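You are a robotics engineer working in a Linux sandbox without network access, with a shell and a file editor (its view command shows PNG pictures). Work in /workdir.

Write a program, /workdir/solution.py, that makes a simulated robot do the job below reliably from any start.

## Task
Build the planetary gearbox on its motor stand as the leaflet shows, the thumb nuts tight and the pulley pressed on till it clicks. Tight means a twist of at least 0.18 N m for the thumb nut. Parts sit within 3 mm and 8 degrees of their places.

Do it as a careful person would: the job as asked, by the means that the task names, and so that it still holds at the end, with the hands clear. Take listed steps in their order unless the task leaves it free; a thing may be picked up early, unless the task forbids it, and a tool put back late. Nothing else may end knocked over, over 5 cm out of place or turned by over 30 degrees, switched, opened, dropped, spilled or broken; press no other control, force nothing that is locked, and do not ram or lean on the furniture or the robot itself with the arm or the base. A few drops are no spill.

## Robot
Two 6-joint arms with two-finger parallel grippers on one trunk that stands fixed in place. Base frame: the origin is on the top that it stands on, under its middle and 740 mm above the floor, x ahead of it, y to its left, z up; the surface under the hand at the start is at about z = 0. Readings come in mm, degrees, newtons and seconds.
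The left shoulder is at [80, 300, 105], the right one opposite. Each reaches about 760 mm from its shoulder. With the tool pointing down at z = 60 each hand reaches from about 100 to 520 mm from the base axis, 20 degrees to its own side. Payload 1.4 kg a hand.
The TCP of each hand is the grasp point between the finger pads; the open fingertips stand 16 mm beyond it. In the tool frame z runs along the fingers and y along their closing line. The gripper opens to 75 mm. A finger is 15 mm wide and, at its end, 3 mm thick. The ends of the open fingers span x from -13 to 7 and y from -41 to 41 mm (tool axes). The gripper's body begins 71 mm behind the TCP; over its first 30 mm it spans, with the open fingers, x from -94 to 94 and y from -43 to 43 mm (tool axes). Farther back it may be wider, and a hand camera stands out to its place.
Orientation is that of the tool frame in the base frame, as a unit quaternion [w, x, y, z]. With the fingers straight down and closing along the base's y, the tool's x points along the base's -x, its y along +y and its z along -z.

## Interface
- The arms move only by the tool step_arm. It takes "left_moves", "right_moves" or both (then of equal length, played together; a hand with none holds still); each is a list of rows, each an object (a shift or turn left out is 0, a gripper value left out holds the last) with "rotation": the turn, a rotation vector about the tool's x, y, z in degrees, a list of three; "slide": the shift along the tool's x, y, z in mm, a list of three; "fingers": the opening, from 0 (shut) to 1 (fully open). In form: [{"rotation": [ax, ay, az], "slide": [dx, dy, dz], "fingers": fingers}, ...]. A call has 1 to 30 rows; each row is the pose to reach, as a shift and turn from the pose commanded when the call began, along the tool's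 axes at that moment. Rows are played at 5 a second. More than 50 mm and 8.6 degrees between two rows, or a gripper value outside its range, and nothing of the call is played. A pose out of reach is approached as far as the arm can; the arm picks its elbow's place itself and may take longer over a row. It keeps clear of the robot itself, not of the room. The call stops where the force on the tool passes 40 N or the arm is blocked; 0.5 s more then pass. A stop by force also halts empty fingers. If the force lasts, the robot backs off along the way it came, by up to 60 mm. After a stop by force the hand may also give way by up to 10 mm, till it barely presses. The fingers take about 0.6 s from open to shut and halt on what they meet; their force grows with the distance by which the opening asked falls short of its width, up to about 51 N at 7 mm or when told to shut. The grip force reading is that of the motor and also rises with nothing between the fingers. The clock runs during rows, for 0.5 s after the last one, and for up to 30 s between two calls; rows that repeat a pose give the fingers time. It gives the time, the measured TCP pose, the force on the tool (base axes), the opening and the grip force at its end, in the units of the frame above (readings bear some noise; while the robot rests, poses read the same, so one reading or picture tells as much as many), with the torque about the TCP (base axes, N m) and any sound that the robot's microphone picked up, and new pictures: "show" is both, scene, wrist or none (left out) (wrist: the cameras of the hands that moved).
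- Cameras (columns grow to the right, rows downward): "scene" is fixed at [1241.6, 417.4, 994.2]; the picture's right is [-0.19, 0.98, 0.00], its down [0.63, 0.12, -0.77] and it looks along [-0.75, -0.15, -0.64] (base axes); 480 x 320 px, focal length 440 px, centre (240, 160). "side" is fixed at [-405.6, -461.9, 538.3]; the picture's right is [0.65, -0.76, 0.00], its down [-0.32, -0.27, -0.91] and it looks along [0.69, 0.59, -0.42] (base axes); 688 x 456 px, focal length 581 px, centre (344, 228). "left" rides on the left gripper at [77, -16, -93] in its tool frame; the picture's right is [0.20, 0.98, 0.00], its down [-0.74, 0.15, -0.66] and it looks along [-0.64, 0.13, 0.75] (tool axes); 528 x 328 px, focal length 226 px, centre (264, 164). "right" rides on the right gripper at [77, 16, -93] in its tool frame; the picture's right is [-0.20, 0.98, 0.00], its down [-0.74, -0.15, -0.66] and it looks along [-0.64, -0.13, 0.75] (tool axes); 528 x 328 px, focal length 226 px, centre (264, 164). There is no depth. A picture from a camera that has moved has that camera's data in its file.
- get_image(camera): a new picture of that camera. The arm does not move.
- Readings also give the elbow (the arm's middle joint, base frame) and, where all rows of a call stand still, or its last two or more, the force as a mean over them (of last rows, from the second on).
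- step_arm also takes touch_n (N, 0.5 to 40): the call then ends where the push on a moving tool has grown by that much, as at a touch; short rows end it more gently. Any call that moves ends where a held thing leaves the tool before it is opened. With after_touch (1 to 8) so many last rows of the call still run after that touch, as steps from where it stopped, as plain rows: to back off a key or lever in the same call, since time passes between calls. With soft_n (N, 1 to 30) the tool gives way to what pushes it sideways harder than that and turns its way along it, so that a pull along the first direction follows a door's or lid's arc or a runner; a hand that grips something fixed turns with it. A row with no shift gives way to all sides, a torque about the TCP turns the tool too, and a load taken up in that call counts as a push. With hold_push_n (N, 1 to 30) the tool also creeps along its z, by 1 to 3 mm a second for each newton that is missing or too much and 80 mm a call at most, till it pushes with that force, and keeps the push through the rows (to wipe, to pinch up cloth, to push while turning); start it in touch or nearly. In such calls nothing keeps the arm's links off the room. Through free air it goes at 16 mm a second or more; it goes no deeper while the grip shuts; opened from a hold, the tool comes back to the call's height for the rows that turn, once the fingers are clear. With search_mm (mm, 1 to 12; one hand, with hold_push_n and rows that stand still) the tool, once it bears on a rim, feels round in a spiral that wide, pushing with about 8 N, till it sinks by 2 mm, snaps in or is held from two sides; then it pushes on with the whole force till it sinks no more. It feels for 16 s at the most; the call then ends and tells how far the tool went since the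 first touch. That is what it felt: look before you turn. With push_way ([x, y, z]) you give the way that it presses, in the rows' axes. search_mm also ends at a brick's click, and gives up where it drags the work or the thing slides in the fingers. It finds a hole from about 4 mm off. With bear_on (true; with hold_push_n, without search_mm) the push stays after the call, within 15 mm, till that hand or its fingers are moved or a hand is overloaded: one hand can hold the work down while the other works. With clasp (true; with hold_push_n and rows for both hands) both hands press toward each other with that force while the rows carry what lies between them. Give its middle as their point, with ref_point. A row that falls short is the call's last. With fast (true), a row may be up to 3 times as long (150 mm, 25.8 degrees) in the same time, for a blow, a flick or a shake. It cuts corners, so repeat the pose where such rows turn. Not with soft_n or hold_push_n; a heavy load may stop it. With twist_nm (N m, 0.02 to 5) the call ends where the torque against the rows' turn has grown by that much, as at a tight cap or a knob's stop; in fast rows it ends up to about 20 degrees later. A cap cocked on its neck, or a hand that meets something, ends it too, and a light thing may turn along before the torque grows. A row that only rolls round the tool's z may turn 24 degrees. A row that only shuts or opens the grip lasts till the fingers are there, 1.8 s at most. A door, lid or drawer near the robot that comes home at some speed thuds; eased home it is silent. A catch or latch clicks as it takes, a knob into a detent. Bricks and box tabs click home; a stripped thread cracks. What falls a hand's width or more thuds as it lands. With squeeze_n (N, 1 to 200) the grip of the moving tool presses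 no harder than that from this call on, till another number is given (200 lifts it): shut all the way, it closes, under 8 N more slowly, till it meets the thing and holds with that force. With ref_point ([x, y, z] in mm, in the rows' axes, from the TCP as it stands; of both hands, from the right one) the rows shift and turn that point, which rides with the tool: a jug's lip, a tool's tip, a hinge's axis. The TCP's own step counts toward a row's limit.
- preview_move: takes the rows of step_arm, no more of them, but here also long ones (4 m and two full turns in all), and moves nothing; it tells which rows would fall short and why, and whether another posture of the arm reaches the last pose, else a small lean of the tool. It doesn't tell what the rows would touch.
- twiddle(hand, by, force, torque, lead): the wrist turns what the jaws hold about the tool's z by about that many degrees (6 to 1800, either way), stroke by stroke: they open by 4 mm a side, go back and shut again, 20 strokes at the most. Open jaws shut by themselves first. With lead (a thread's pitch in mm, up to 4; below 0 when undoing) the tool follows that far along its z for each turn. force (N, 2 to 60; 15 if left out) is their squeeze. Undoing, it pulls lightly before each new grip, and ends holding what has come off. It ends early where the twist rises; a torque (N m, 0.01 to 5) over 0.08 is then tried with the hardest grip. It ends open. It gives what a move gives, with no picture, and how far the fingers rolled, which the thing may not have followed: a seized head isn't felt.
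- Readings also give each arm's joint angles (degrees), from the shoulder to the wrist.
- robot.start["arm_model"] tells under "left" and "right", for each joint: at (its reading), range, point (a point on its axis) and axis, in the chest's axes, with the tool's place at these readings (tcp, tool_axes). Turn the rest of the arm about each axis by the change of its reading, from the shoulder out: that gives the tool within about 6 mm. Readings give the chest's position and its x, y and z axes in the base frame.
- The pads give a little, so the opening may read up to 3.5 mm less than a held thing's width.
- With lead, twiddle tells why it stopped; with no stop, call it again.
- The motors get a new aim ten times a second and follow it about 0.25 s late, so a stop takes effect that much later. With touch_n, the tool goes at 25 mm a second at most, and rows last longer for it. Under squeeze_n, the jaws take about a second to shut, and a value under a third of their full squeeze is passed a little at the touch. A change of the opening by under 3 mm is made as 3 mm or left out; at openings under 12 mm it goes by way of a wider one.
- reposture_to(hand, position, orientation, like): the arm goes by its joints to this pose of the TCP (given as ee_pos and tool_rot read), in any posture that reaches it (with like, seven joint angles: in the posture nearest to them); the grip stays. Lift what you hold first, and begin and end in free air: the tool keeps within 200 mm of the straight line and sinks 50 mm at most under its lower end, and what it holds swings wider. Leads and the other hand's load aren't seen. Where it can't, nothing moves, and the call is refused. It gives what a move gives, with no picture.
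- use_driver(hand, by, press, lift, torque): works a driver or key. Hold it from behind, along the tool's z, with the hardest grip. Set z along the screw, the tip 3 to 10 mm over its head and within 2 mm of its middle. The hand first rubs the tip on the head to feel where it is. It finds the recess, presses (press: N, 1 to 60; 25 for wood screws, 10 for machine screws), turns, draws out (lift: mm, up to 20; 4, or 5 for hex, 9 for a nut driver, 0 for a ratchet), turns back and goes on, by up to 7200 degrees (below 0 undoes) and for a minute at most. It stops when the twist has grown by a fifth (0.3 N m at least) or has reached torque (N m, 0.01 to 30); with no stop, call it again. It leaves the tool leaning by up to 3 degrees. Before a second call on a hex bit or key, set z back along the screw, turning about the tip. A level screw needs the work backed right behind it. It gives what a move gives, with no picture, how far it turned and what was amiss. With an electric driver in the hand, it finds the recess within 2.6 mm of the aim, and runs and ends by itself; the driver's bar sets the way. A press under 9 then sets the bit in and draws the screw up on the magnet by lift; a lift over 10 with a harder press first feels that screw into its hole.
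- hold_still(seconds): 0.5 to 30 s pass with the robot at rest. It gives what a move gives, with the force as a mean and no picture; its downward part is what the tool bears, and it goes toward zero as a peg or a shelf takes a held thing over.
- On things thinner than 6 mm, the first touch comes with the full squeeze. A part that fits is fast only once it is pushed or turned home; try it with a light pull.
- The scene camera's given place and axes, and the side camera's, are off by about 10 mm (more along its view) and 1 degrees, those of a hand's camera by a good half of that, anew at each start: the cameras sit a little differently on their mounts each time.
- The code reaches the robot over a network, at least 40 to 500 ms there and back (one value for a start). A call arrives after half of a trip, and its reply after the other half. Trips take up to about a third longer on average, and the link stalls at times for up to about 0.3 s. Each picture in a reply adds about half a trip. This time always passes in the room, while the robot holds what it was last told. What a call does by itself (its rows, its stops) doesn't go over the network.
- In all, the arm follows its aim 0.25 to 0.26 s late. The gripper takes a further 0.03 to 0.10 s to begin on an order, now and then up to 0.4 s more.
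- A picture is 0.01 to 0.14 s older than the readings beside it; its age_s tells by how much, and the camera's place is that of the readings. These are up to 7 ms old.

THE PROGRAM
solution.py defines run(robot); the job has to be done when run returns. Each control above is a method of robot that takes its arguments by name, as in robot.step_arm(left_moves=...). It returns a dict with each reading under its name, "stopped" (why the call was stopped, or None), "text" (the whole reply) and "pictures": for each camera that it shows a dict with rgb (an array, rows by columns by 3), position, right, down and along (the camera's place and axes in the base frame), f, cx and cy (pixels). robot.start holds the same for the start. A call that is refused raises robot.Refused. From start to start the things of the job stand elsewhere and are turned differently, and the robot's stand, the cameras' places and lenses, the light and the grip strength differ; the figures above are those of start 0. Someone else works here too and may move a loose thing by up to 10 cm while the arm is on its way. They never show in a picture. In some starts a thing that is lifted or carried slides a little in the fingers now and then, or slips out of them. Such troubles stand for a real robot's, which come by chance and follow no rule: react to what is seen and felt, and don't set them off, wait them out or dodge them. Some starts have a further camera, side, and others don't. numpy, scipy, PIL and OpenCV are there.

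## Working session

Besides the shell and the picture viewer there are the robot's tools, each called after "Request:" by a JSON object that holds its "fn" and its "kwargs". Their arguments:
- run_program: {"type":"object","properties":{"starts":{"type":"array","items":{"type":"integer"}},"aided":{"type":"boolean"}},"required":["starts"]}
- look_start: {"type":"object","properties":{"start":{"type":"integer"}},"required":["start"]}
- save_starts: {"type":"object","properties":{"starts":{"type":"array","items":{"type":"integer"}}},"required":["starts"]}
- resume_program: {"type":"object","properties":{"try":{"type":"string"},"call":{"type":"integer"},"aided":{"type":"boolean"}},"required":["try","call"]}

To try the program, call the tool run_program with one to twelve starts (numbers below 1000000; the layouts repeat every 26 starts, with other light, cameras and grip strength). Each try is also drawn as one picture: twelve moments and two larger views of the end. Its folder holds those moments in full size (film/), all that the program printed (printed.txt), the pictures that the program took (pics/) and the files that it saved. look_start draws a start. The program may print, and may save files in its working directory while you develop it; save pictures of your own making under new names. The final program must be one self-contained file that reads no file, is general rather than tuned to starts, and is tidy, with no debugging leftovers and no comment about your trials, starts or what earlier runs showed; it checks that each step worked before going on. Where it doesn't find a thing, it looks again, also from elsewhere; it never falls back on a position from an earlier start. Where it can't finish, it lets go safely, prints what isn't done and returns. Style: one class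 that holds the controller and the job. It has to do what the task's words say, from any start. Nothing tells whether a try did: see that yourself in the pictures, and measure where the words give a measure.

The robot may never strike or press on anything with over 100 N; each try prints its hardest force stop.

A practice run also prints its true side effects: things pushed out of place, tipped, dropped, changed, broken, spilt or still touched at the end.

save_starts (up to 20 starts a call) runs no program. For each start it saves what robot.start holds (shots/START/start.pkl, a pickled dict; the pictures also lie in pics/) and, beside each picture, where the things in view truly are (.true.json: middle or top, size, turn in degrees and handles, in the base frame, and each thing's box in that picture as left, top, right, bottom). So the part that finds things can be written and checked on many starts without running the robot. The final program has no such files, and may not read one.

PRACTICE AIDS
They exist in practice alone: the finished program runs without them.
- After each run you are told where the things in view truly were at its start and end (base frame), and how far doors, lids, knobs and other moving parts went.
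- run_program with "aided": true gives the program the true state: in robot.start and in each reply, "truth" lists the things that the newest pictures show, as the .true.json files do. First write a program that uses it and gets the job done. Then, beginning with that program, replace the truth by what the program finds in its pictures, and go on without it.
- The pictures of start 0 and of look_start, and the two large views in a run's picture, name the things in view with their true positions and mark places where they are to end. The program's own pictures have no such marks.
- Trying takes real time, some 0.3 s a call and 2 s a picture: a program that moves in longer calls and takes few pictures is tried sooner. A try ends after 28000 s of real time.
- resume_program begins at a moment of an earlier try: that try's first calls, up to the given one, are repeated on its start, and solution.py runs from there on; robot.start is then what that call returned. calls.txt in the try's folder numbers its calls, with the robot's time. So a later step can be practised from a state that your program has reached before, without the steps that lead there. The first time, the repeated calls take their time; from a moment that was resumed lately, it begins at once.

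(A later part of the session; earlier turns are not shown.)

```bash
cd /workdir && cat src/f_see.py src/h_find.py
```

```text
    # -- seeing

    def picture(self, arm):
        view = make_view(self.robot.get_image(camera=arm.side)['pictures'][arm.side])
        view.read, view.q = arm.read, arm.q
        return view

    def look(self, arm, view=None):
        """Measures all parts that the hand's camera shows and finds new ones; gives those measured."""
        view = view or self.picture(arm)
        view.arm, view.fits = arm, {}
        mask_hand(view, arm.mount, arm.width)
        spheres = self.fixed_spheres(arm)
        centres = apply(inv(self.where(arm) @ arm.mount), spheres[:, :3])
        mask = np.zeros(view.free.shape, np.uint8)
        for centre, radius in zip(centres, spheres[:, 3]):
            if centre[2] > 2 * radius:
                pixel, size = project(view, centre), view.focal * radius * length(centre) ** 0.5 / centre[2] ** 1.5
                cv2.circle(mask, tuple(int(c) for c in pixel), int(size), 1, -1)
        view.free &= mask == 0
        view.labels, arm.mat_colour = colour_labels(view, arm.mat_colour)
        if self.built:
            self.follow_gearbox(view)
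        camera = self.where(arm) @ arm.mount
        order = sorted(self.parts, key=lambda p: (p is not arm.load,
                                                  length(gap(camera, self.where(p))[:3]) / p.shape.radius))
        seen = [part for part in order if self.track(view, part)]
        seen += self.discover(view, seen)
        for pair in itertools.combinations(self.loose(), 2):
            first, second = sorted(pair, key=lambda part: (part is self.stand, part.sharpest))
            if first in self.parts and length(gap(first.T, second.T)[:2]) < min(first.shape.radius, second.shape.radius):
                self.forget(first)
        self.chart(view)
        return [part for part in seen if part in self.parts]

    def blockers(self, view, part, T):
        """The parts that may hide some of this one, with their poses in the camera's frame."""
        def cone(shape, pose_):
            middle = apply(pose_, np.array([[0, 0, shape.height / 2]]))[0]
            return unit(middle), np.hypot(shape.radius, shape.height / 2) / length(middle)

        back = inv(self.where(view.arm) @ view.arm.mount)
        way, size = cone(part.shape, T)
        others = [(other.shape, back @ self.where(other)) for other in self.parts if other.slot != part.slot]
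        return [(shape, B) for shape, B in others if length(cone(shape, B)[0] - way) < size + cone(shape, B)[1]
                and length(B[:3, 3]) < length(T[:3, 3]) + shape.radius + part.shape.radius + 60]

    def match(self, view, part):
        """Fits a part's model near where it is expected; None where too little of it is in sight."""
        shape = part.shape
        T, J = self.relation(view.arm, part)
        scale = view.focal / length(T[:3, 3])
        if scale < 0.22 or in_sight(view, apply(T, shape.skin))[0].mean() < 0.2:
            return None
        blockers = self.blockers(view, part, T)
        doubt = J @ self.covariance @ J.T + part.slack + np.diag(spread(0.15, 0.15, 0.15, 0.15, 0.15, 0.15))
        turns = [0.]
        if shape.period and not part.turn_known:
            turns = np.arange(0, shape.period, max(7.5, 5 / scale))
            doubt[5] = doubt[:, 5] = 0
            doubt[5, 5] = np.radians(6) ** 2
        every = max(1, round(1 / scale))
        G = np.c_[np.eye(2), -T[:2, 3] / T[2, 3]] @ T[:3, :3] * view.focal / T[2, 3]
        scatter = G @ doubt[:3, :3] @ G.T + np.eye(2)
        reach = int(np.clip(3.5 * np.linalg.eigvalsh(scatter)[1] ** 0.5, 4, 45))
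        shifts = np.stack(np.meshgrid(*[np.arange(-reach, reach + 1)] * 2), -1)
        unlikely = 0.008 * (shifts @ inv(scatter) * shifts).sum(-1)

        def edges(A):
            i = contour(shape, A, every)
            i = i[unhidden(view, A, shape.points[i], [(shape, A)] + blockers)]
            return shape.points[i], shape.ways[i], shape.weights[i] * min(1, 0.6 * scale * every)

        trials = []
        for turn in turns:
            points, ways, weights = edges(T @ place(yaw=turn))
            if len(points) >= 20:
                pixels, normals = edge_pixels(view, T @ place(yaw=turn), points, ways)
                scores = shift_scores(view, pixels, normals, weights, reach) - unlikely
                trials.append((scores.max(), turn, shifts.reshape(-1, 2)[scores.argmax()]))
        fits = []
        for _, turn, shift in sorted(trials, key=lambda trial: -trial[0])[:3]:
            R, back = place(yaw=turn), adjoint(place(yaw=-turn))
            fit = Record(T=T @ pose(doubt[:, :3] @ G.T @ inv(scatter) @ shift) @ R)
            for widths in (2.5 * min(1, scale + 0.3), 1.5), (1.1, 0.8):
                model = edges(fit.T)
                if len(model[0]) < 20:
                    break
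                fit = fit_edges(view, fit.T, *model, T @ R, inv(back @ doubt @ back.T), widths)
            else:
                skin = shape.skin[unhidden(view, fit.T, shape.skin, blockers)]
                labels = view.labels[in_sight(view, apply(fit.T, skin))[1]]
                fit.exposed = len(skin) / len(shape.skin)
                fitting = labels != MAT if part.parent else np.isin(labels, [PLAIN] + KINDRED[shape.colour])
                fit.coloured, fit.pure = np.array([fitting.sum(), (labels == shape.colour).sum()]) / max(len(skin), 1)
                fit.turn, fit.scale, fit.points = turn, scale, model[0]
                fit.merit = fit.score - 0.002 * fit.surprise
                fit.good = (fit.score > (0.3 if part.parent else 0.4) and fit.coloured > 0.55
                            and (fit.surprise < 45 or fit.merit > 0.5))
                fits.append(fit)
        best = max(fits, key=lambda f: f.merit, default=None)
        return best if best and best.exposed > 0.15 else None

    def accept(self, view, part, fit):
        """Takes a fit into the filter, allowing for the errors that all its edges share."""
        shape, ray = part.shape, unit(inv(fit.T)[:3, 3])
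        blur = (0.15 + 0.12 / fit.scale) / fit.scale
        shared = np.diag([blur] * 3 + [blur / shape.radius] * 3) ** 2
        shared[:3, :3] += np.outer(ray, ray) * (0.8 * blur * length(fit.T[:3, 3]) / shape.radius) ** 2
        if shape.period and not part.turn_known:
            self.anchor(part, part.parent, fit.turn)
            self.loosen(part, 0, 0, 0, 0, 0, 10)
            needed = 1.0 if shape.radius < 20 else 0.5
            part.turn_known = fit.scale > needed and fit.exposed > 0.6
        soften = inv(np.eye(6) + fit.info @ shared)
        info, force = soften @ fit.info, soften @ fit.force
        T, J = self.relation(view.arm, part)
        pull = force + info @ gap(T, fit.T)

        def evidence(share):
            doubt = J @ self.covariance @ J.T + share * part.slack
            widened = np.eye(6) + info @ doubt
            return pull @ doubt @ inv(widened) @ pull - np.log(np.linalg.det(widened)) - 6 * (share > 0)

        fit.shifted = max((0, 0.03, 0.2, 1, 5), key=evidence)
        self.covariance[part.span, part.span] += fit.shifted * part.slack
        self.absorb(view.arm, part, fit.T, info, force)
        part.sharpest, part.misses = max(part.sharpest, fit.scale * fit.exposed), 0
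        part.score = fit.score

    def mistaken(self, view, part, fit):
        """Whether a like kind fits a loose part better, once it shows more sharply than when it was last told apart."""
        if part.parent or part is self.stand or fit.scale * fit.exposed < 1.2 * part.told_apart:
            return False
        part.told_apart = fit.scale * fit.exposed
        rivals = [self.match(view, Record(**dict(vars(part), shape=shape, turn_known=False)))
                  for shape in self.shapes.values() if shape is not part.shape
                  and shape.colour in KINDRED[part.shape.colour] and 0.75 < shape.radius / part.shape.radius < 1.33]
        return any(f and f.good and f.merit + 0.2 * f.pure > fit.merit + 0.2 * fit.pure + 0.05 for f in rivals)

    def track(self, view, part):
        """Measures a known part; a loose one that is plainly not where it was is forgotten."""
        if part.parent in self.arms and part.parent is not view.arm:
            return False
        fit = view.fits[part.slot] = self.match(view, part)
        if fit and fit.good and self.mistaken(view, part, fit):
            self.trace('MISTAKEN ' + part.kind)
            self.forget(part)
        elif fit and fit.good:
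            self.accept(view, part, fit)
            return True
        elif fit and fit.exposed > 0.6 and fit.scale > 0.5 * min(part.sharpest, 1):
            part.misses += 1
            if part.parent is None and part is not self.stand and (fit.scale > 0.8 or part.misses > 1):
                self.forget(part)
        return False

    def follow_gearbox(self, view):
        """Where the gearbox's top fits badly, tries whether the stand has been dragged, and goes with the best fit."""
        top = [part for part in self.built if part.shape.radius > 50][-1]
        first = self.match(view, top)
        if not first or first.scale < 0.6 or first.exposed < 0.3 or first.merit > 0.5:
            return
        before, covariance, trials = self.stand.T, self.covariance.copy(), []
        self.loosen(self.stand, 10, 10, 0, 0, 0, 4)
        for turn in range(-48, 49, 8):
            self.stand.T = before @ place(yaw=turn)
            fit = self.match(view, top)
            if fit and fit.good and fit.merit > max(first.merit + 0.12, 0.42):
                trials.append((fit, self.stand.T))
        if trials:
            fit, self.stand.T = max(trials, key=lambda trial: trial[0].merit)
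            self.trace('DRAGGED %.2f %.2f' % (first.merit, fit.merit), gap(before, self.stand.T))
            self.accept(view, top, fit)
        else:
            self.stand.T, self.covariance = before, covariance

    def blobs(self, view, seen):
        """The patches on the mat that no measured part explains, nearest first."""
        back = inv(self.where(view.arm) @ view.arm.mount)
        known = outline_mask(view, [apply(back @ self.where(part), part.shape.hull) for part in seen], 2)
        usable, found = view.free & ~known, []
        for mask in [view.labels != MAT] + [view.labels == colour for colour in (RED, ORANGE, YELLOW, BLUE)]:
            mask = np.uint8(mask & usable)
            for outline in cv2.findContours(mask, cv2.RETR_CCOMP, cv2.CHAIN_APPROX_SIMPLE)[0]:
                hull = cv2.convexHull(outline)
                area = cv2.contourArea(hull)
                if not 20 < area < 60000 or cv2.contourArea(outline, True) > 0:
                    continue
                inside = cv2.fillConvexPoly(np.zeros_like(mask), hull, 1)
                around = (cv2.dilate(inside, np.ones((9, 9), np.uint8)) > cv2.dilate(inside, np.ones((5, 5), np.uint8)))
                if (around & usable & (view.labels == MAT)).sum() < 0.5 * around.sum():
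                    continue
                shares = np.bincount(view.labels[(inside & mask) > 0], minlength=6) * (0, 0.6, 1, 1, 1, 1)
                moments = cv2.moments(hull)
                middle = np.array([moments['m10'], moments['m01']]) / area
                found.append(Record(colour=shares.argmax(), middle=middle, hull=hull[:, 0], inside=inside > 0))
        return sorted(found, key=lambda blob: blob.middle[1])

    def discover(self, view, seen):
        """Tries every kind of fitting colour and size on each unexplained patch."""
        new = []
        for blob in self.blobs(view, seen):
            camera = self.where(view.arm) @ view.arm.mount
            rays = unit(np.c_[np.vstack([blob.middle, blob.hull]) - view.centre, [view.focal] * (len(blob.hull) + 1)])
            rays = rays @ camera[:3, :3].T
            if rays[0, 2] > -0.15 or len(self.nodes) >= SLOTS:
                continue
            angle = np.ptp(rays @ unit(np.cross(rays[0], (0, 0, 1))))
            trials = []
            for kind, shape in self.shapes.items():
                distance = (min(shape.height / 2, 30) - camera[2, 3]) / rays[0, 2]
                size = angle * distance / shape.radius / 2
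                spot = place(*(camera[:3, 3] + rays[0] * distance)[:2])
                taken = any(length(gap(self.where(p), spot)[:2]) < p.shape.radius for p in seen + new)
                if blob.colour in KINDRED[shape.colour] and 0.6 < size < 1.35 and not taken:
                    doubt = 2 + 0.02 * distance + 0.15 * shape.radius
                    part = self.trial_part(view, kind, spot, doubt)
                    fit = self.match(view, part)
                    self.forget(part)
                    if fit and fit.good and fit.exposed > 0.6:
                        outline = outline_mask(view, [apply(fit.T, shape.hull[shape.hull[:, 2] <= DECK])]) & view.free
                        overlap = (outline & blob.inside).sum() / (outline | blob.inside).sum()
                        if overlap > np.clip(1 - fit.score, 0.4, 0.55):
                            trials.append((fit.score + overlap + 0.3 * fit.pure, kind, spot, fit))
            if trials:
                new += self.admit(view, *max(trials, key=lambda trial: trial[0])[1:], seen + new)
        return new

    def trial_part(self, view, kind, spot, doubt):
        """A part on the mat about where the camera's ray meets it, however unsure the camera's pose is."""
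        part = self.add_part(kind, spot)
        T = self.relation(view.arm, part)[0]
        ray = unit(inv(T)[:3, 3])
        info = np.zeros((6, 6))
        info[:3, :3] = (np.eye(3) - np.outer(ray, ray)) / doubt ** 2
        self.absorb(view.arm, part, T, info)
        return part

    def admit(self, view, kind, spot, fit, seen):
        """Enters a newly found part in place of any unconfirmed one that it overlaps."""
        if kind == 'stand' and self.stand:
            if self.stand in seen or fit.scale < 0.5:
                return []
            part = self.stand
            fit.turn = wrap(yaw_of(spot) + fit.turn - yaw_of(part.T), 120)
            fit = self.refind_stand(view, spot, fit.turn)
            if not fit:
                return []
        else:
            part = self.add_part(kind, spot)
        self.accept(view, part, fit)
        for other in self.loose():
            if other is not part and other not in seen and other is not self.stand and \
                    length(gap(other.T, part.T)[:2]) < max(other.shape.radius, part.shape.radius) + 8:
                if other.sharpest > 1.5 * fit.scale and not other.misses and kind != 'stand':
                    self.forget(part)
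                    return []
                self.forget(other)
        if kind == 'stand':
            self.stand = part
        return [part]

    def refind_stand(self, view, spot, turn):
        """Fits the stand, with all that is on it, at a spot that it has been moved to."""
        before, covariance = self.stand.T, self.covariance.copy()
        self.stand.T = place(*spot[:2, 3], yaw=yaw_of(before) + turn)
        self.reset(self.stand, spread(15, 15, 0.05, 0.05, 0.05, 8))
        fit = self.match(view, self.stand)
        if fit and fit.good:
            return fit
        self.stand.T, self.covariance = before, covariance
        return None

    def chart(self, view):
        """Notes where the picture shows the mat; the hands keep over it, away from walls and the leaflet."""
        back = inv(self.where(view.arm) @ view.arm.mount)
        cells = apply(back, GRID.reshape(-1, 3)).reshape(GRID.shape)
        shown, pixels = in_sight(view, cells)
        hulls = [apply(back @ self.where(part), part.shape.hull) for part in self.parts]
        shown &= ~outline_mask(view, [h for h in hulls if h[:, 2].min() > 10], 2)[pixels]
        scale = view.focal / length(cells) * shown
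        better = (scale > 0.2) & (scale > 0.8 * self.sharpness)
        self.mat[better] = (view.labels[pixels] == MAT)[better]
        self.sharpness = np.maximum(self.sharpness, scale)
        view.free = cv2.erode(np.uint8(view.free), np.ones((25, 25)), borderValue=0) > 0
        self.searched = np.maximum(self.searched, scale * view.free[pixels])
        between_arms = (np.abs(GRID[..., :2] - (120, 0)) < (140, 300)).all(-1)
        clear = self.mat | (length(GRID) < 90) | (between_arms & (self.sharpness == 0))
        for spot, radius in [(arm.foot, 130) for arm in self.arms] + [(p.T, p.shape.radius + 15) for p in self.loose()]:
            clear |= length(GRID - spot[:3, 3]) < radius
        clear = cv2.morphologyEx(np.uint8(clear), cv2.MORPH_CLOSE, cv2.getStructuringElement(cv2.MORPH_ELLIPSE, (13, 13)))
        outside, inside = (cv2.distanceTransform(mask, cv2.DIST_L2, 5) for mask in (1 - clear, clear))
        self.off_mat = CELL * (outside - inside)

    # -- finding the parts

    def wake(self):
        """Lifts both hands, finds how each camera sits on its hand and takes a first look."""
        for arm in self.arms:
            first = make_view(self.robot.start['pictures'][arm.side])
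            shots, q, first.read, first.q = [(first, arm.width)], arm.q, arm.read, arm.q
            lifted = self.joints(arm, place(x=-10, z=50) @ self.where(arm), q, margin=3, firmness=25.)[0]
            for goal, opening in (lifted, 42), (np.r_[q[0], DRAWN_IN], 14):
                self.play(arm, np.vstack([self.steps_between(arm, self.aimed(arm), goal, 20, 5), [goal] * 4]), opening)
                shots.append((self.picture(arm), arm.width))
            arm.mount = find_mount(shots, arm.told)
            arm.shots = shots
        for arm in self.arms:
            for view, arm.width in arm.shots:
                self.set_reading(arm, view.read, view.q)
                self.look(arm, view)
            arm.sight = view
            del arm.shots

    @staticmethod
    def lookouts():
        """Postures from which the camera overlooks the mat, near the arm's foot and farther out."""
        postures = [(*DRAWN_IN[:4], roll) for roll in (-80, 0, 80)]
        postures += [(5, 88, 76, 90, 0), (32, 60, 62, 90, 0), (55, 35, 52, 90, 0)]
        return np.array([[heading, *posture] for heading in np.arange(-140, 141, 20) for posture in postures], float)

    def look_elsewhere(self, wanted_scale, near=None):
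        """Looks from where most of the mat shows more sharply than so far; False where nothing is left."""
        cells, searched = GRID[::3, ::3].reshape(-1, 3), self.searched[::3, ::3].ravel()
        reach = np.min([length(cells - arm.foot[:3, 3]) for arm in self.arms], 0)
        worth = np.where(self.sharpness > 0.2, self.off_mat < 0, 0.3)[::3, ::3].ravel() * np.clip((800 - reach) / 200, 0, 1)
        if near is not None:
            worth = worth * (1 + 8 * np.exp(-(length(cells - near) / 150) ** 2))
        options = []
        for arm in self.arms:
            qs = self.lookouts()
            qs = qs[[(arm.side, *q) not in self.spent for q in qs]]
            clear, overhang = self.room(arm, np.vstack([qs, arm.q]), arm.width if arm.load else 14)
            qs = qs[(clear[:-1] > 15) & (overhang[:-1] < max(12, overhang[-1] - 15))]
            seen = apply(inv(self.tool(arm, qs) @ arm.mount), cells)
            scale = np.minimum(arm.sight.focal / length(seen), wanted_scale) * in_sight(arm.sight, seen)[0]
            gains = (np.maximum(scale ** 3 - searched ** 3, 0) * worth).sum(1) / wanted_scale ** 3
            options += [(gain / (1 + np.abs(q - arm.q).max() / 150), arm, q) for gain, q in zip(gains, qs)]
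        gain, arm, q = max(options, key=lambda option: option[0], default=(0, None, None))
        if gain < 3:
            return False
        self.spent.add((arm.side, *q))
        self.make_way(arm, q)
        self.travel(arm, q, None if arm.load else 14)
        self.look(arm)
        return True

    def look_for(self, name, found, near=None):
        """Looks round, first near a spot and then ever more closely, till found() holds."""
        for again, scale in enumerate((0.6, 0.6, 0.8)):
            if not found() and (again or near is not None):
                self.searched[:], self.spent = 0, set()
            while not found() and self.look_elsewhere(scale, near):
                pass
        if not found():
            raise LookupError('no %s was found' % name)

    def survey(self):
        for _ in range(24):
            complete = all(len(self.loose(kind)) >= shape.count for kind, shape in self.shapes.items())
            if (complete and len(self.spent) >= 6) or not self.look_elsewhere(0.6):
                break
        self.look_for('motor stand', lambda: self.stand)
        self.built = [self.stand]
```

```bash
cd /workdir && cat src/g_move.py src/k_run.py src/z_tail.py
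```

```text
    # -- the arms' commands

    @staticmethod
    def read_pose(reply, side):
        w, x, y, z = reply[side + '_tool_rot']
        return pose(np.r_[reply[side + '_ee_pos'], Rotation.from_quat([x, y, z, w]).as_rotvec()])

    def set_reading(self, arm, read, near):
        """Takes a new reading; the more the arm has moved and stretched, the less its last errors tell."""
        before = self.tool(arm, arm.q)
        arm.read, arm.q = read, solve_joints(arm, read, near, arm.low - 12, arm.high + 5, rounds=4)[0]
        after = self.tool(arm, arm.q)
        moved = gap(before, after)
        stretched = np.ptp([max(length(T[:2, 3] - arm.foot[:2, 3]), 450) for T in (before, after)]) / 200
        self.covariance[arm.zeros.span, arm.zeros.span] += stretched * np.diag(np.radians(SAG) ** 2)
        kept = np.exp(-(length(moved[:3]) + 0.3) / 120 - length(moved[3:]) / 0.6)
        self.covariance[arm.span] *= kept
        self.covariance[:, arm.span] *= kept
        self.loosen(arm, *np.sqrt(1 - kept ** 2) * np.array([0.6, 0.6, 0.5, 0.22, 0.22, 0.22]))
        arm.T = pose(kept * gap(np.eye(4), arm.T))

    def note(self, reply):
        self.reply = reply
        for arm in self.arms:
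            self.set_reading(arm, self.read_pose(reply, arm.side), np.array(reply[arm.side + '_joint angles'])[JOINTS])
            arm.width = reply[arm.side + '_width']

    def aimed(self, arm):
        """The joint angles that the arm was last told."""
        return solve_joints(arm, arm.command, arm.q, arm.low - 12, arm.high + 5, rounds=8)[0]

    def play(self, arm, path, opening=None, **options):
        """Plays joint angles, one to a row, with one opening or one for each; tells whether they all ran."""
        poses = chain(arm, np.clip(path, arm.low + 0.4, arm.high - 0.4))[:, 5] @ arm.home
        poses, sources = within_row_limits(arm.command, poses, 3 if options.get('fast') else 1)
        self.active = arm
        for first in range(0, len(poses), 30):
            rows = [dict(slide=step[:3].tolist(), rotation=np.degrees(step[3:]).tolist())
                    for step in gap(arm.command, poses[first:first + 30])]
            if opening is not None:
                shares = np.clip(np.broadcast_to(opening, len(path)) / FULL_OPENING, 0, 1)
                rows = [dict(row, fingers=float(shares[i])) for row, i in zip(rows, sources[first:])]
            self.note(self.robot.step_arm(**{arm.side + '_moves': rows}, **options))
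            self.heard += str(self.reply.get('heard') or '')
            arm.command = poses[first:first + 30][-1]
            if self.reply['stopped'] or any('out of reach' in key for key in self.reply):
                arm.command = arm.read
                return False
        return True

    def fingers(self, arm, opening, **options):
        self.play(arm, self.aimed(arm)[None], opening, **options)

    def jiggle(self, arm, q):
        """Joint swings as large as the joints' friction, so directed that the fingertips stay put."""
        J = joint_twists(arm, self.links(arm, q), apply(self.tool(arm, q), TIP[None])[0])
        swings = np.array(list(itertools.product((1, -1), repeat=6))) * FRICTION
        return swings[length(swings @ J.T * (1, 1, 0.5, 50, 50, 30)).argmin()]

    def glide(self, arm, goal, speed=3., calm=12, shake=2.4, free=True, opening=None, strict=True):
        """Goes straight to a tool pose, at speed mm a row, jiggling the joints so that friction doesn't hold them.

        The jiggle fades over calm rows. In free air, what is left of the error is the command's own.
        """
        start = self.aimed(arm)
        T = self.tool(arm, start)
        step = gap(T, goal)
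        count = int(np.clip(np.ceil(max(length(step[:3]), 120 * length(step[3:])) / speed), 1, 30 - calm))
        goals = T @ pose(np.linspace(0, 1, count + 1)[1:, None] * step)
        path, miss = self.joints(arm, goals, start)
        if miss.max() > 2 and strict:
            raise RuntimeError('a short straight move is out of reach')
        if miss.max() > 2:
            path = self.joints(arm, goals, start, firmness=20.)[0]
        path = np.vstack([path, np.repeat(path[-1:], calm, 0)])
        swing = np.r_[0.5, np.ones(count - 1), np.linspace(1, 0.3, calm - 1), 0] * (-1) ** np.arange(len(path))
        if not self.play(arm, path + shake * swing[:, None] * self.jiggle(arm, start), opening):
            raise RuntimeError('the arm was stopped: %s' % self.reply['stopped'])
        if free and calm >= 8:
            left = gap(arm.command, arm.read)
            arm.command = arm.command @ pose(left * (0.4 if length(left[:3]) < 1.5 else min(0.8, 5 / length(left[:3]))))

    def pushing(self, arm, point):
        """What to add to the joints' commands to push a point straight down with 1 N, and how far the arm gives."""
        levers = joint_twists(arm, self.links(arm, arm.q), point)[2]
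        return np.degrees(-levers / STIFFNESS), levers @ (levers / STIFFNESS)

    def raise_by(self, arm, height, speed=4.):
        self.glide(arm, place(z=height) @ self.where(arm), speed, calm=1, strict=False)

    def get_clear(self, arm):
        """Raises the hand as far as it takes for it and its load to stand free."""
        lifts = np.arange(5, 90, 10)
        qs = self.joints(arm, place(z=lifts) @ self.where(arm), arm.q, firmness=20.)[0]
        self.raise_by(arm, lifts[(np.minimum(self.room(arm, qs, arm.width)[0], 12) - lifts / 100).argmax()])

    # -- room to move

    def arm_spheres(self, arm, q):
        """Spheres round the upper arm (4), the forearm (4), the wrist (2), the gripper and the camera."""
        links, p = self.links(arm, q), arm.pivots
        parts = [(1, np.linspace(p[1], p[2], 5)[1:]), (2, np.linspace(p[2], p[3], 5)[1:]), (3, p[4:5]), (4, p[5:])]
        hand = np.vstack([GRIPPER, [*arm.mount[:3, 3], 21]])
        centres = [apply(links[..., link, :, :], points) for link, points in parts]
        centres.append(apply(self.tool(arm, q), hand[:, :3]))
        return np.concatenate(centres, -2), np.r_[[42] * 10, hand[:, 3]]

    def other(self, arm):
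        return self.arms[arm is self.arms[0]]

    def fixed_spheres(self, arm, berth=0., alone=False):
        """What of the robot stands still while this arm moves, with a berth round it; alone, as if it had made way."""
        other = self.other(arm)
        own, far = (np.array([[*a.foot[:2, 3], z, r] for z, r in ((20, 42), (50, 42), (100, 52))]) for a in (arm, other))
        if alone:
            rest = np.array([[*other.foot[:2, 3], z, 70] for z in range(150, 400, 50)])
        else:
            tips = finger_spheres(round(other.width))[::6]
            rest = np.vstack([np.column_stack(self.arm_spheres(other, other.q)),
                              np.c_[apply(self.where(other), tips[:, :3]), tips[:, 3] + 5]])
        return np.vstack([own, MAST + (0, 0, 0, berth / 3), np.vstack([far, rest]) + (0, 0, 0, berth)])

    def leeway(self, arm, qs, opening, alone):
        """For each posture, how far the hand is from where the robot would stop it for nearing itself."""
        other = self.other(arm)
        centres, radii = hand_hull(arm, qs, opening)
        rods = arm_hull(arm, qs) + arm_hull(other, other.q)[:3 if alone else 4]
        rods += [(rod[:3], rod[3:6], rod[6]) for rod in MAST_HULL]
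        return np.min([from_rod(centres, *rod) - radii for rod in rods], (0, 2))

    def room(self, arm, qs, opening, skip=None, alone=False):
        """For each posture, the arm's clearance (up to 25 mm) and how far it stands out over the mat's edge."""
        centres, radii = self.arm_spheres(arm, qs)
        hand = finger_spheres(round(opening))
        if arm.load and arm.load is not skip:
            held = apply(arm.load.T, arm.load.shape.sparse)
            hand = np.vstack([hand, np.c_[held, np.full(len(held), 0.5)]])
        upper = centres[:, :4]
        centres = np.concatenate([centres[:, 5:], apply(self.tool(arm, qs), hand[:, :3])], 1)
        radii = np.r_[radii[5:], hand[:, 3]]
        clear = np.minimum(((centres[..., 2] - radii) * np.where(radii < 5, 2, 1)).min(1), 25)
        above = np.clip(centres[..., 2] - radii - OVERHEAD, 0, 60)
        overhang = np.maximum((self.off_mat[cell_of(centres)] + radii + BRIM - above).max(1), 0)
        fixed = self.fixed_spheres(arm, 24, alone)
        some = np.r_[:len(GRIPPER) + 6, len(GRIPPER) + 6:len(radii):5]
        apart = length(centres[:, some, None] - fixed[:, :3]) - fixed[:, 3] - radii[some, None]
        clear = np.minimum(clear, apart.min((1, 2)))
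        apart = length(centres[:, some[5:], None] - upper[:, None]) - 32 - radii[some[5:], None]
        clear = np.minimum(clear, np.minimum(apart.min((1, 2)), self.leeway(arm, qs, opening, alone) - 5))
        for part in self.parts:
            if part is not skip and part.parent not in self.arms:
                local, shape = apply(inv(self.where(part)), centres), part.shape
                near = length(local - np.clip(local, shape.low, shape.high)) - radii < clear[:, None]
                row, column = np.nonzero(near)
                distances = shape.tree.query(local[near], distance_upper_bound=70)[0] - radii[column]
                np.minimum.at(clear, row, distances)
        return clear, overhang

    def first_guess(self, arm, goals):
        wrist = apply(goals, np.array([[-44., 0, -200]]))[..., 0, :2] - arm.foot[:2, 3]
        heading = np.degrees(np.arctan2(wrist[..., 1], wrist[..., 0]))
        roll = wrap(np.degrees(np.arctan2(-goals[..., 0, 1], goals[..., 1, 1])) - heading, 360)
        q = np.zeros(heading.shape + (6,)) + (0, 20, 85, 65, 90, 0)
        q[..., 0], q[..., 5] = heading * np.sign(arm.axes[0, 2]), roll * np.sign(arm.axes[5, 2])
        return q

    def rate(self, arm, goals, lifts, opening, skip=None, least=0.3):
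        """How awkward it is to go down to each tool pose from the lifts above it, and the joint angles on top."""
        costs, q = np.zeros(len(goals)), self.first_guess(arm, goals)
        stretch = length(goals[:, :2, 3] - arm.foot[:2, 3]) / 450
        costs[stretch > 1.7] = np.inf
        for lift in lifts:
            i = np.nonzero(np.isfinite(costs))[0]
            if len(i):
                q[i], miss = self.joints(arm, place(z=lift) @ goals[i], q[i], margin=2.5)
                costs[i[miss > 0.5]] = np.inf
                i = i[miss <= 0.5]
            if len(i):
                clear, overhang = self.room(arm, q[i], opening, skip, alone=True)
                to_limit = np.minimum(q[i] - arm.low, arm.high - q[i])
                cost = (np.maximum(1 - to_limit / (10, 10, 25, 8, 25, 20), 0) ** 2).sum(1) * 3
                cost += np.maximum(7 - clear, 0) ** 2 / 4 + (overhang / 25) ** 2 + ((q[i, 4] - 90) / 40) ** 2
                costs[i] = np.where(clear < least, np.inf, np.maximum(costs[i], cost))
        return costs + stretch ** 4, q

    def way_points(self, arm, q):
        """Postures above and beside this one, some drawn in towards the arm's foot."""
        T = self.tool(arm, q)
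        x, y = unit(arm.foot[:2, 3] - T[:2, 3])
        shifts = [(0, 0, 20), (0, 0, 45), (0, 0, 80), (0, 0, 120), (0, 0, 165), (70, 0, 50), (70, 0, 150), (160, 0, 100),
                  (-50, 0, 60), (90, 0, 8), (20, 70, 12), (20, -70, 12)] @ np.array([[x, y, 0], [-y, x, 0], [0, 0, 1]])
        above = self.joints(arm, place(*shifts.T) @ T, q, margin=3, firmness=25., rounds=12)[0]
        swung = [(q[0] + turn, *rest) for turn in (-22, 22) for rest in (above[1, 1:], DRAWN_IN)]
        points = np.vstack([above, swung, *[(q[0], *rest) for rest in (DRAWN_IN, REARED, (0, 75, 72, 90, 0))]])
        return np.clip(points, arm.low + 3, arm.high - 3)

    def steps_between(self, arm, a, b, shift, turn):
        """Joint angles from a (left out) to b, at most so many mm and degrees apart."""
        poses = chain(arm, np.linspace(a, b, 9))[:, 5] @ arm.home
        steps = gap(poses[:-1], poses[1:])
        count = 8 * max(length(steps[:, :3]).max() / shift, np.degrees(length(steps[:, 3:])).max() / turn)
        return np.linspace(a, b, int(np.ceil(max(count, np.abs(a - b).max() / turn / 1.5, 1))) + 1)[1:]

    def route(self, arm, start, goal, opening):
        """The corners of a short way in joint space that keeps clear of everything."""
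        points = np.vstack([start, goal, self.way_points(arm, start), self.way_points(arm, goal)])
        tips = apply(self.tool(arm, points), TIP[None])[:, 0]
        costs = length(tips[:, None] - tips) / 3 + length(points[:, None] - points) + 10
        tight, jutting = self.room(arm, points[:2], opening)
        checked = np.zeros(costs.shape, bool)
        for _ in range(250):
            before = dijkstra(costs, indices=0, return_predecessors=True)[1]
            if before[1] < 0:
                break
            corners = [1]
            while corners[0]:
                corners.insert(0, before[corners[0]])
            legs = [(a, b) for a, b in zip(corners, corners[1:]) if not checked[a, b]]
            if not legs:
                return points[corners]
            for a, b in legs:
                qs = self.steps_between(arm, points[a], points[b], 10, 4)
                clear, overhang = self.room(arm, qs, opening)
                from_ends = length(apply(self.tool(arm, qs), TIP[None]) - tips[:2])
                wanted = np.minimum((tight + 0.15 * from_ends).min(1) - 1, 16)
                lack = np.maximum(wanted - clear, 0)
                beyond = np.maximum(overhang - np.maximum(jutting - 0.15 * from_ends, 0).max(1), 0)
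                extra = 15 * lack.max() + 2 * lack.sum() + 8 * beyond.max() + 0.4 * beyond.sum()
                blocked = (clear < min(tight.min() - 1, 2)).any()
                costs[a, b] = costs[b, a] = 0 if blocked else costs[a, b] + extra
                checked[a, b] = checked[b, a] = True
        raise RuntimeError('no clear way was found for the %s arm' % arm.side)

    def travel(self, arm, goal, opening=None):
        """Goes to joint angles by a clear way, easing round its corners."""
        if opening is not None and abs(opening - arm.width) > 3:
            corners = self.route(arm, self.aimed(arm), goal, max(opening, arm.width))
        else:
            corners = self.route(arm, self.aimed(arm), goal, arm.width)
        path = []
        for a, b in zip(corners, corners[1:]):
            leg = self.steps_between(arm, a, b, 40, 7.8)
            path += [(2 * a + leg[0]) / 3, *(leg[:-1] + (leg[0] - a) / 3), (2 * b + np.vstack([a, leg])[-2]) / 3, b]
        if not self.play(arm, np.array(path + [goal]), opening):
            raise RuntimeError('the arm was stopped: %s' % self.reply['stopped'])

    def go(self, arm, goal, near=None, opening=None, **options):
        """Goes to a tool pose and settles there."""
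        step = gap(self.where(arm), goal)
        if length(step[:3]) > 25 or length(step[3:]) > 0.15:
            q, miss = self.joints(arm, goal, self.first_guess(arm, goal) if near is None else near)
            if miss > 2:
                raise RuntimeError('a place is out of reach')
            self.make_way(arm, q)
            self.travel(arm, q, opening)
        self.glide(arm, goal, opening=opening, **options)

    def make_way(self, arm, goal):
        """Rears the other arm up and turns it away, unless it is well clear of this one's goal."""
        other = self.other(arm)
        qs = np.array([other.q] + [(heading, *REARED) for heading in np.arange(-135, 136, 15)])
        centres, radii = self.arm_spheres(other, qs)
        needed, sizes = self.arm_spheres(arm, np.linspace(arm.q, goal, 5))
        apart = (length(centres[:, None, :, None] - needed[:, None]) - radii[:, None] - sizes).min((1, 2, 3))
        clear, overhang = self.room(other, qs, other.width)
        costs = overhang + 10 * np.maximum(20 - clear, 0) + np.maximum(110 - apart, 0) + 0.1 * np.abs(qs - other.q).max(1)
        costs[0] += 50 * (np.abs(other.q[1:] - REARED).max() > 8) - 10
        if costs.argmin():
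            self.travel(other, qs[costs.argmin()])

    # -- the whole job

    @staticmethod
    def make_seat(kind, parent, T, entry):
        """A part's place on another, with what the attempts at filling it have learnt."""
        release = RELEASE.get(kind, 0.)
        return Record(kind=kind, parent=parent, T=T, entry=entry, release=release,
                      lifts=(release * (kind != 'pulley'), entry + HOVER), detour=8., least=0.3,
                      failed_grips=[], spares=0, part=None, near=None, placed=False, clicked=False)

    def next_seat(self):
        kind, base, at, height, turn, entry = LEAFLET[len(self.built) - 1]
        parent = self.built[base]
        if kind in ('planet', 'carrier'):
            turn += wrap(yaw_of(self.stand.T) - yaw_of(self.where(parent)), self.shapes[kind].period)
        return self.make_seat(kind, parent, place(*at, height, turn), entry)

    def install(self, seat):
        """One attempt at a step of the leaflet, going on from where the last one ended."""
        if not seat.placed:
            self.insert(next((arm for arm in self.arms if arm.load), None) or self.fetch(seat), seat)
        if seat.kind == 'nut' and self.misfit(seat.part, seat)[2] < seat.release + SEATED + 1:
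            self.screw(seat)
        elif seat.kind == 'bearing' and self.misfit(seat.part, seat)[2] > 1.2:
            self.push_home(seat)
        elif seat.kind == 'pulley' and not seat.clicked:
            self.push_home(seat)
            if not seat.clicked:
                raise RuntimeError('the pulley has not clicked')
        miss = self.misfit(seat.part, seat)
        if length(miss[:2]) > 4 or not -4 < miss[2] < SEATED or length(miss[3:5]) > 0.08:
            seat.placed = seat.kind in RELEASE and length(miss[:2]) < 4 and miss[2] < seat.entry - 3
            raise RuntimeError('the %s does not sit in its place' % seat.kind)
        self.assume(seat.parent, seat.part, seat.T, 0.2, 0.2, 0.6, 0.2, 0.2, 90)
        self.built.append(seat.part)

    def trace_fall(self, arm, seat):
        """Looks whether a part that slipped out fell onto its seat; else it will be looked for under the hand."""
        part, arm.load = arm.load, None
        seat.near = self.where(part)[:3, 3]
        over_seat = length(self.misfit(part, seat)[:2]) < 12
        part.T, part.parent, part.slack = seat.T @ place(z=seat.release), seat.parent, IN_SEAT
        self.fingers(arm, min(arm.grip_width + 8, FULL_OPENING))
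        self.get_clear(arm)
        for lift in (seat.release, seat.entry) * int(over_seat):
            part.T = seat.T @ place(z=lift)
            self.reset(part, spread(1, 1, 2.5, 2, 2, 4))
            if part in self.look(arm) and part.score > 0.42:
                seat.placed = self.misfit(part, seat)[2] < seat.release + SEATED
                return
        self.forget(part)
        seat.spares = len(self.loose(part.kind))

    def recover(self, seat, regrip):
        """Gets the hands clear of whatever they met and takes stock; regrip puts a held part down."""
        for arm in self.arms:
            if self.slipped(arm):
                self.trace_fall(arm, seat)
        arm = self.active
        if not arm.load:
            self.fingers(arm, min(arm.width + 12, FULL_OPENING))
        self.get_clear(arm)
        self.look(arm)
        for arm in self.arms:
            if arm.load and regrip:
                self.set_aside(arm, seat)

    def attempt(self, name, action):
        try:
            action()
            return True
        except self.troubles as trouble:
            print('%s: %s.' % (name, trouble))
            return False

    def persist(self, name, action, attempts):
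        """Does an action, recovering and trying anew while it fails; tells whether it was done."""
        for count in range(attempts):
            if self.attempt(name, action):
                return True
            self.attempt(name, lambda: self.recover(self.seat, regrip=count % 2 == 1))
        return False

    def next_step(self):
        """Does the leaflet's next step; tells whether it worked."""
        self.seat = self.next_seat()
        if self.seat.kind == 'sun':
            self.heading = yaw_of(self.stand.T)
        if self.seat.kind == 'bearing':
            self.persist('Squaring the stand', self.square_up, 2)
        return self.persist('Step %d (%s)' % (len(self.built), self.seat.kind), lambda: self.install(self.seat), 8)

    def withdraw(self):
        """Leaves both hands empty and reared up."""
        for arm in self.arms:
            if arm.load:
                self.set_aside(arm, self.seat)
        for arm in self.arms:
            self.travel(arm, np.r_[arm.q[0], REARED])

    def run(self):
        try:
            going = self.attempt('Setting out', self.wake) and self.persist('Finding the parts', self.survey, 3)
            while going and len(self.built) <= len(LEAFLET):
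                going = self.next_step()
        except LookupError as loss:
            print('Giving up: %s.' % loss)
        if not self.persist('Drawing back', self.withdraw, 3):
            print('Not done: the hands are not drawn back.')
        missing = [step[0] for step in LEAFLET[max(len(self.built) - 1, 0):]]
        print('Not done: %s.' % ', '.join(missing) if missing else 'The gearbox is built.')

def run(robot):
    Job(robot).run()
```

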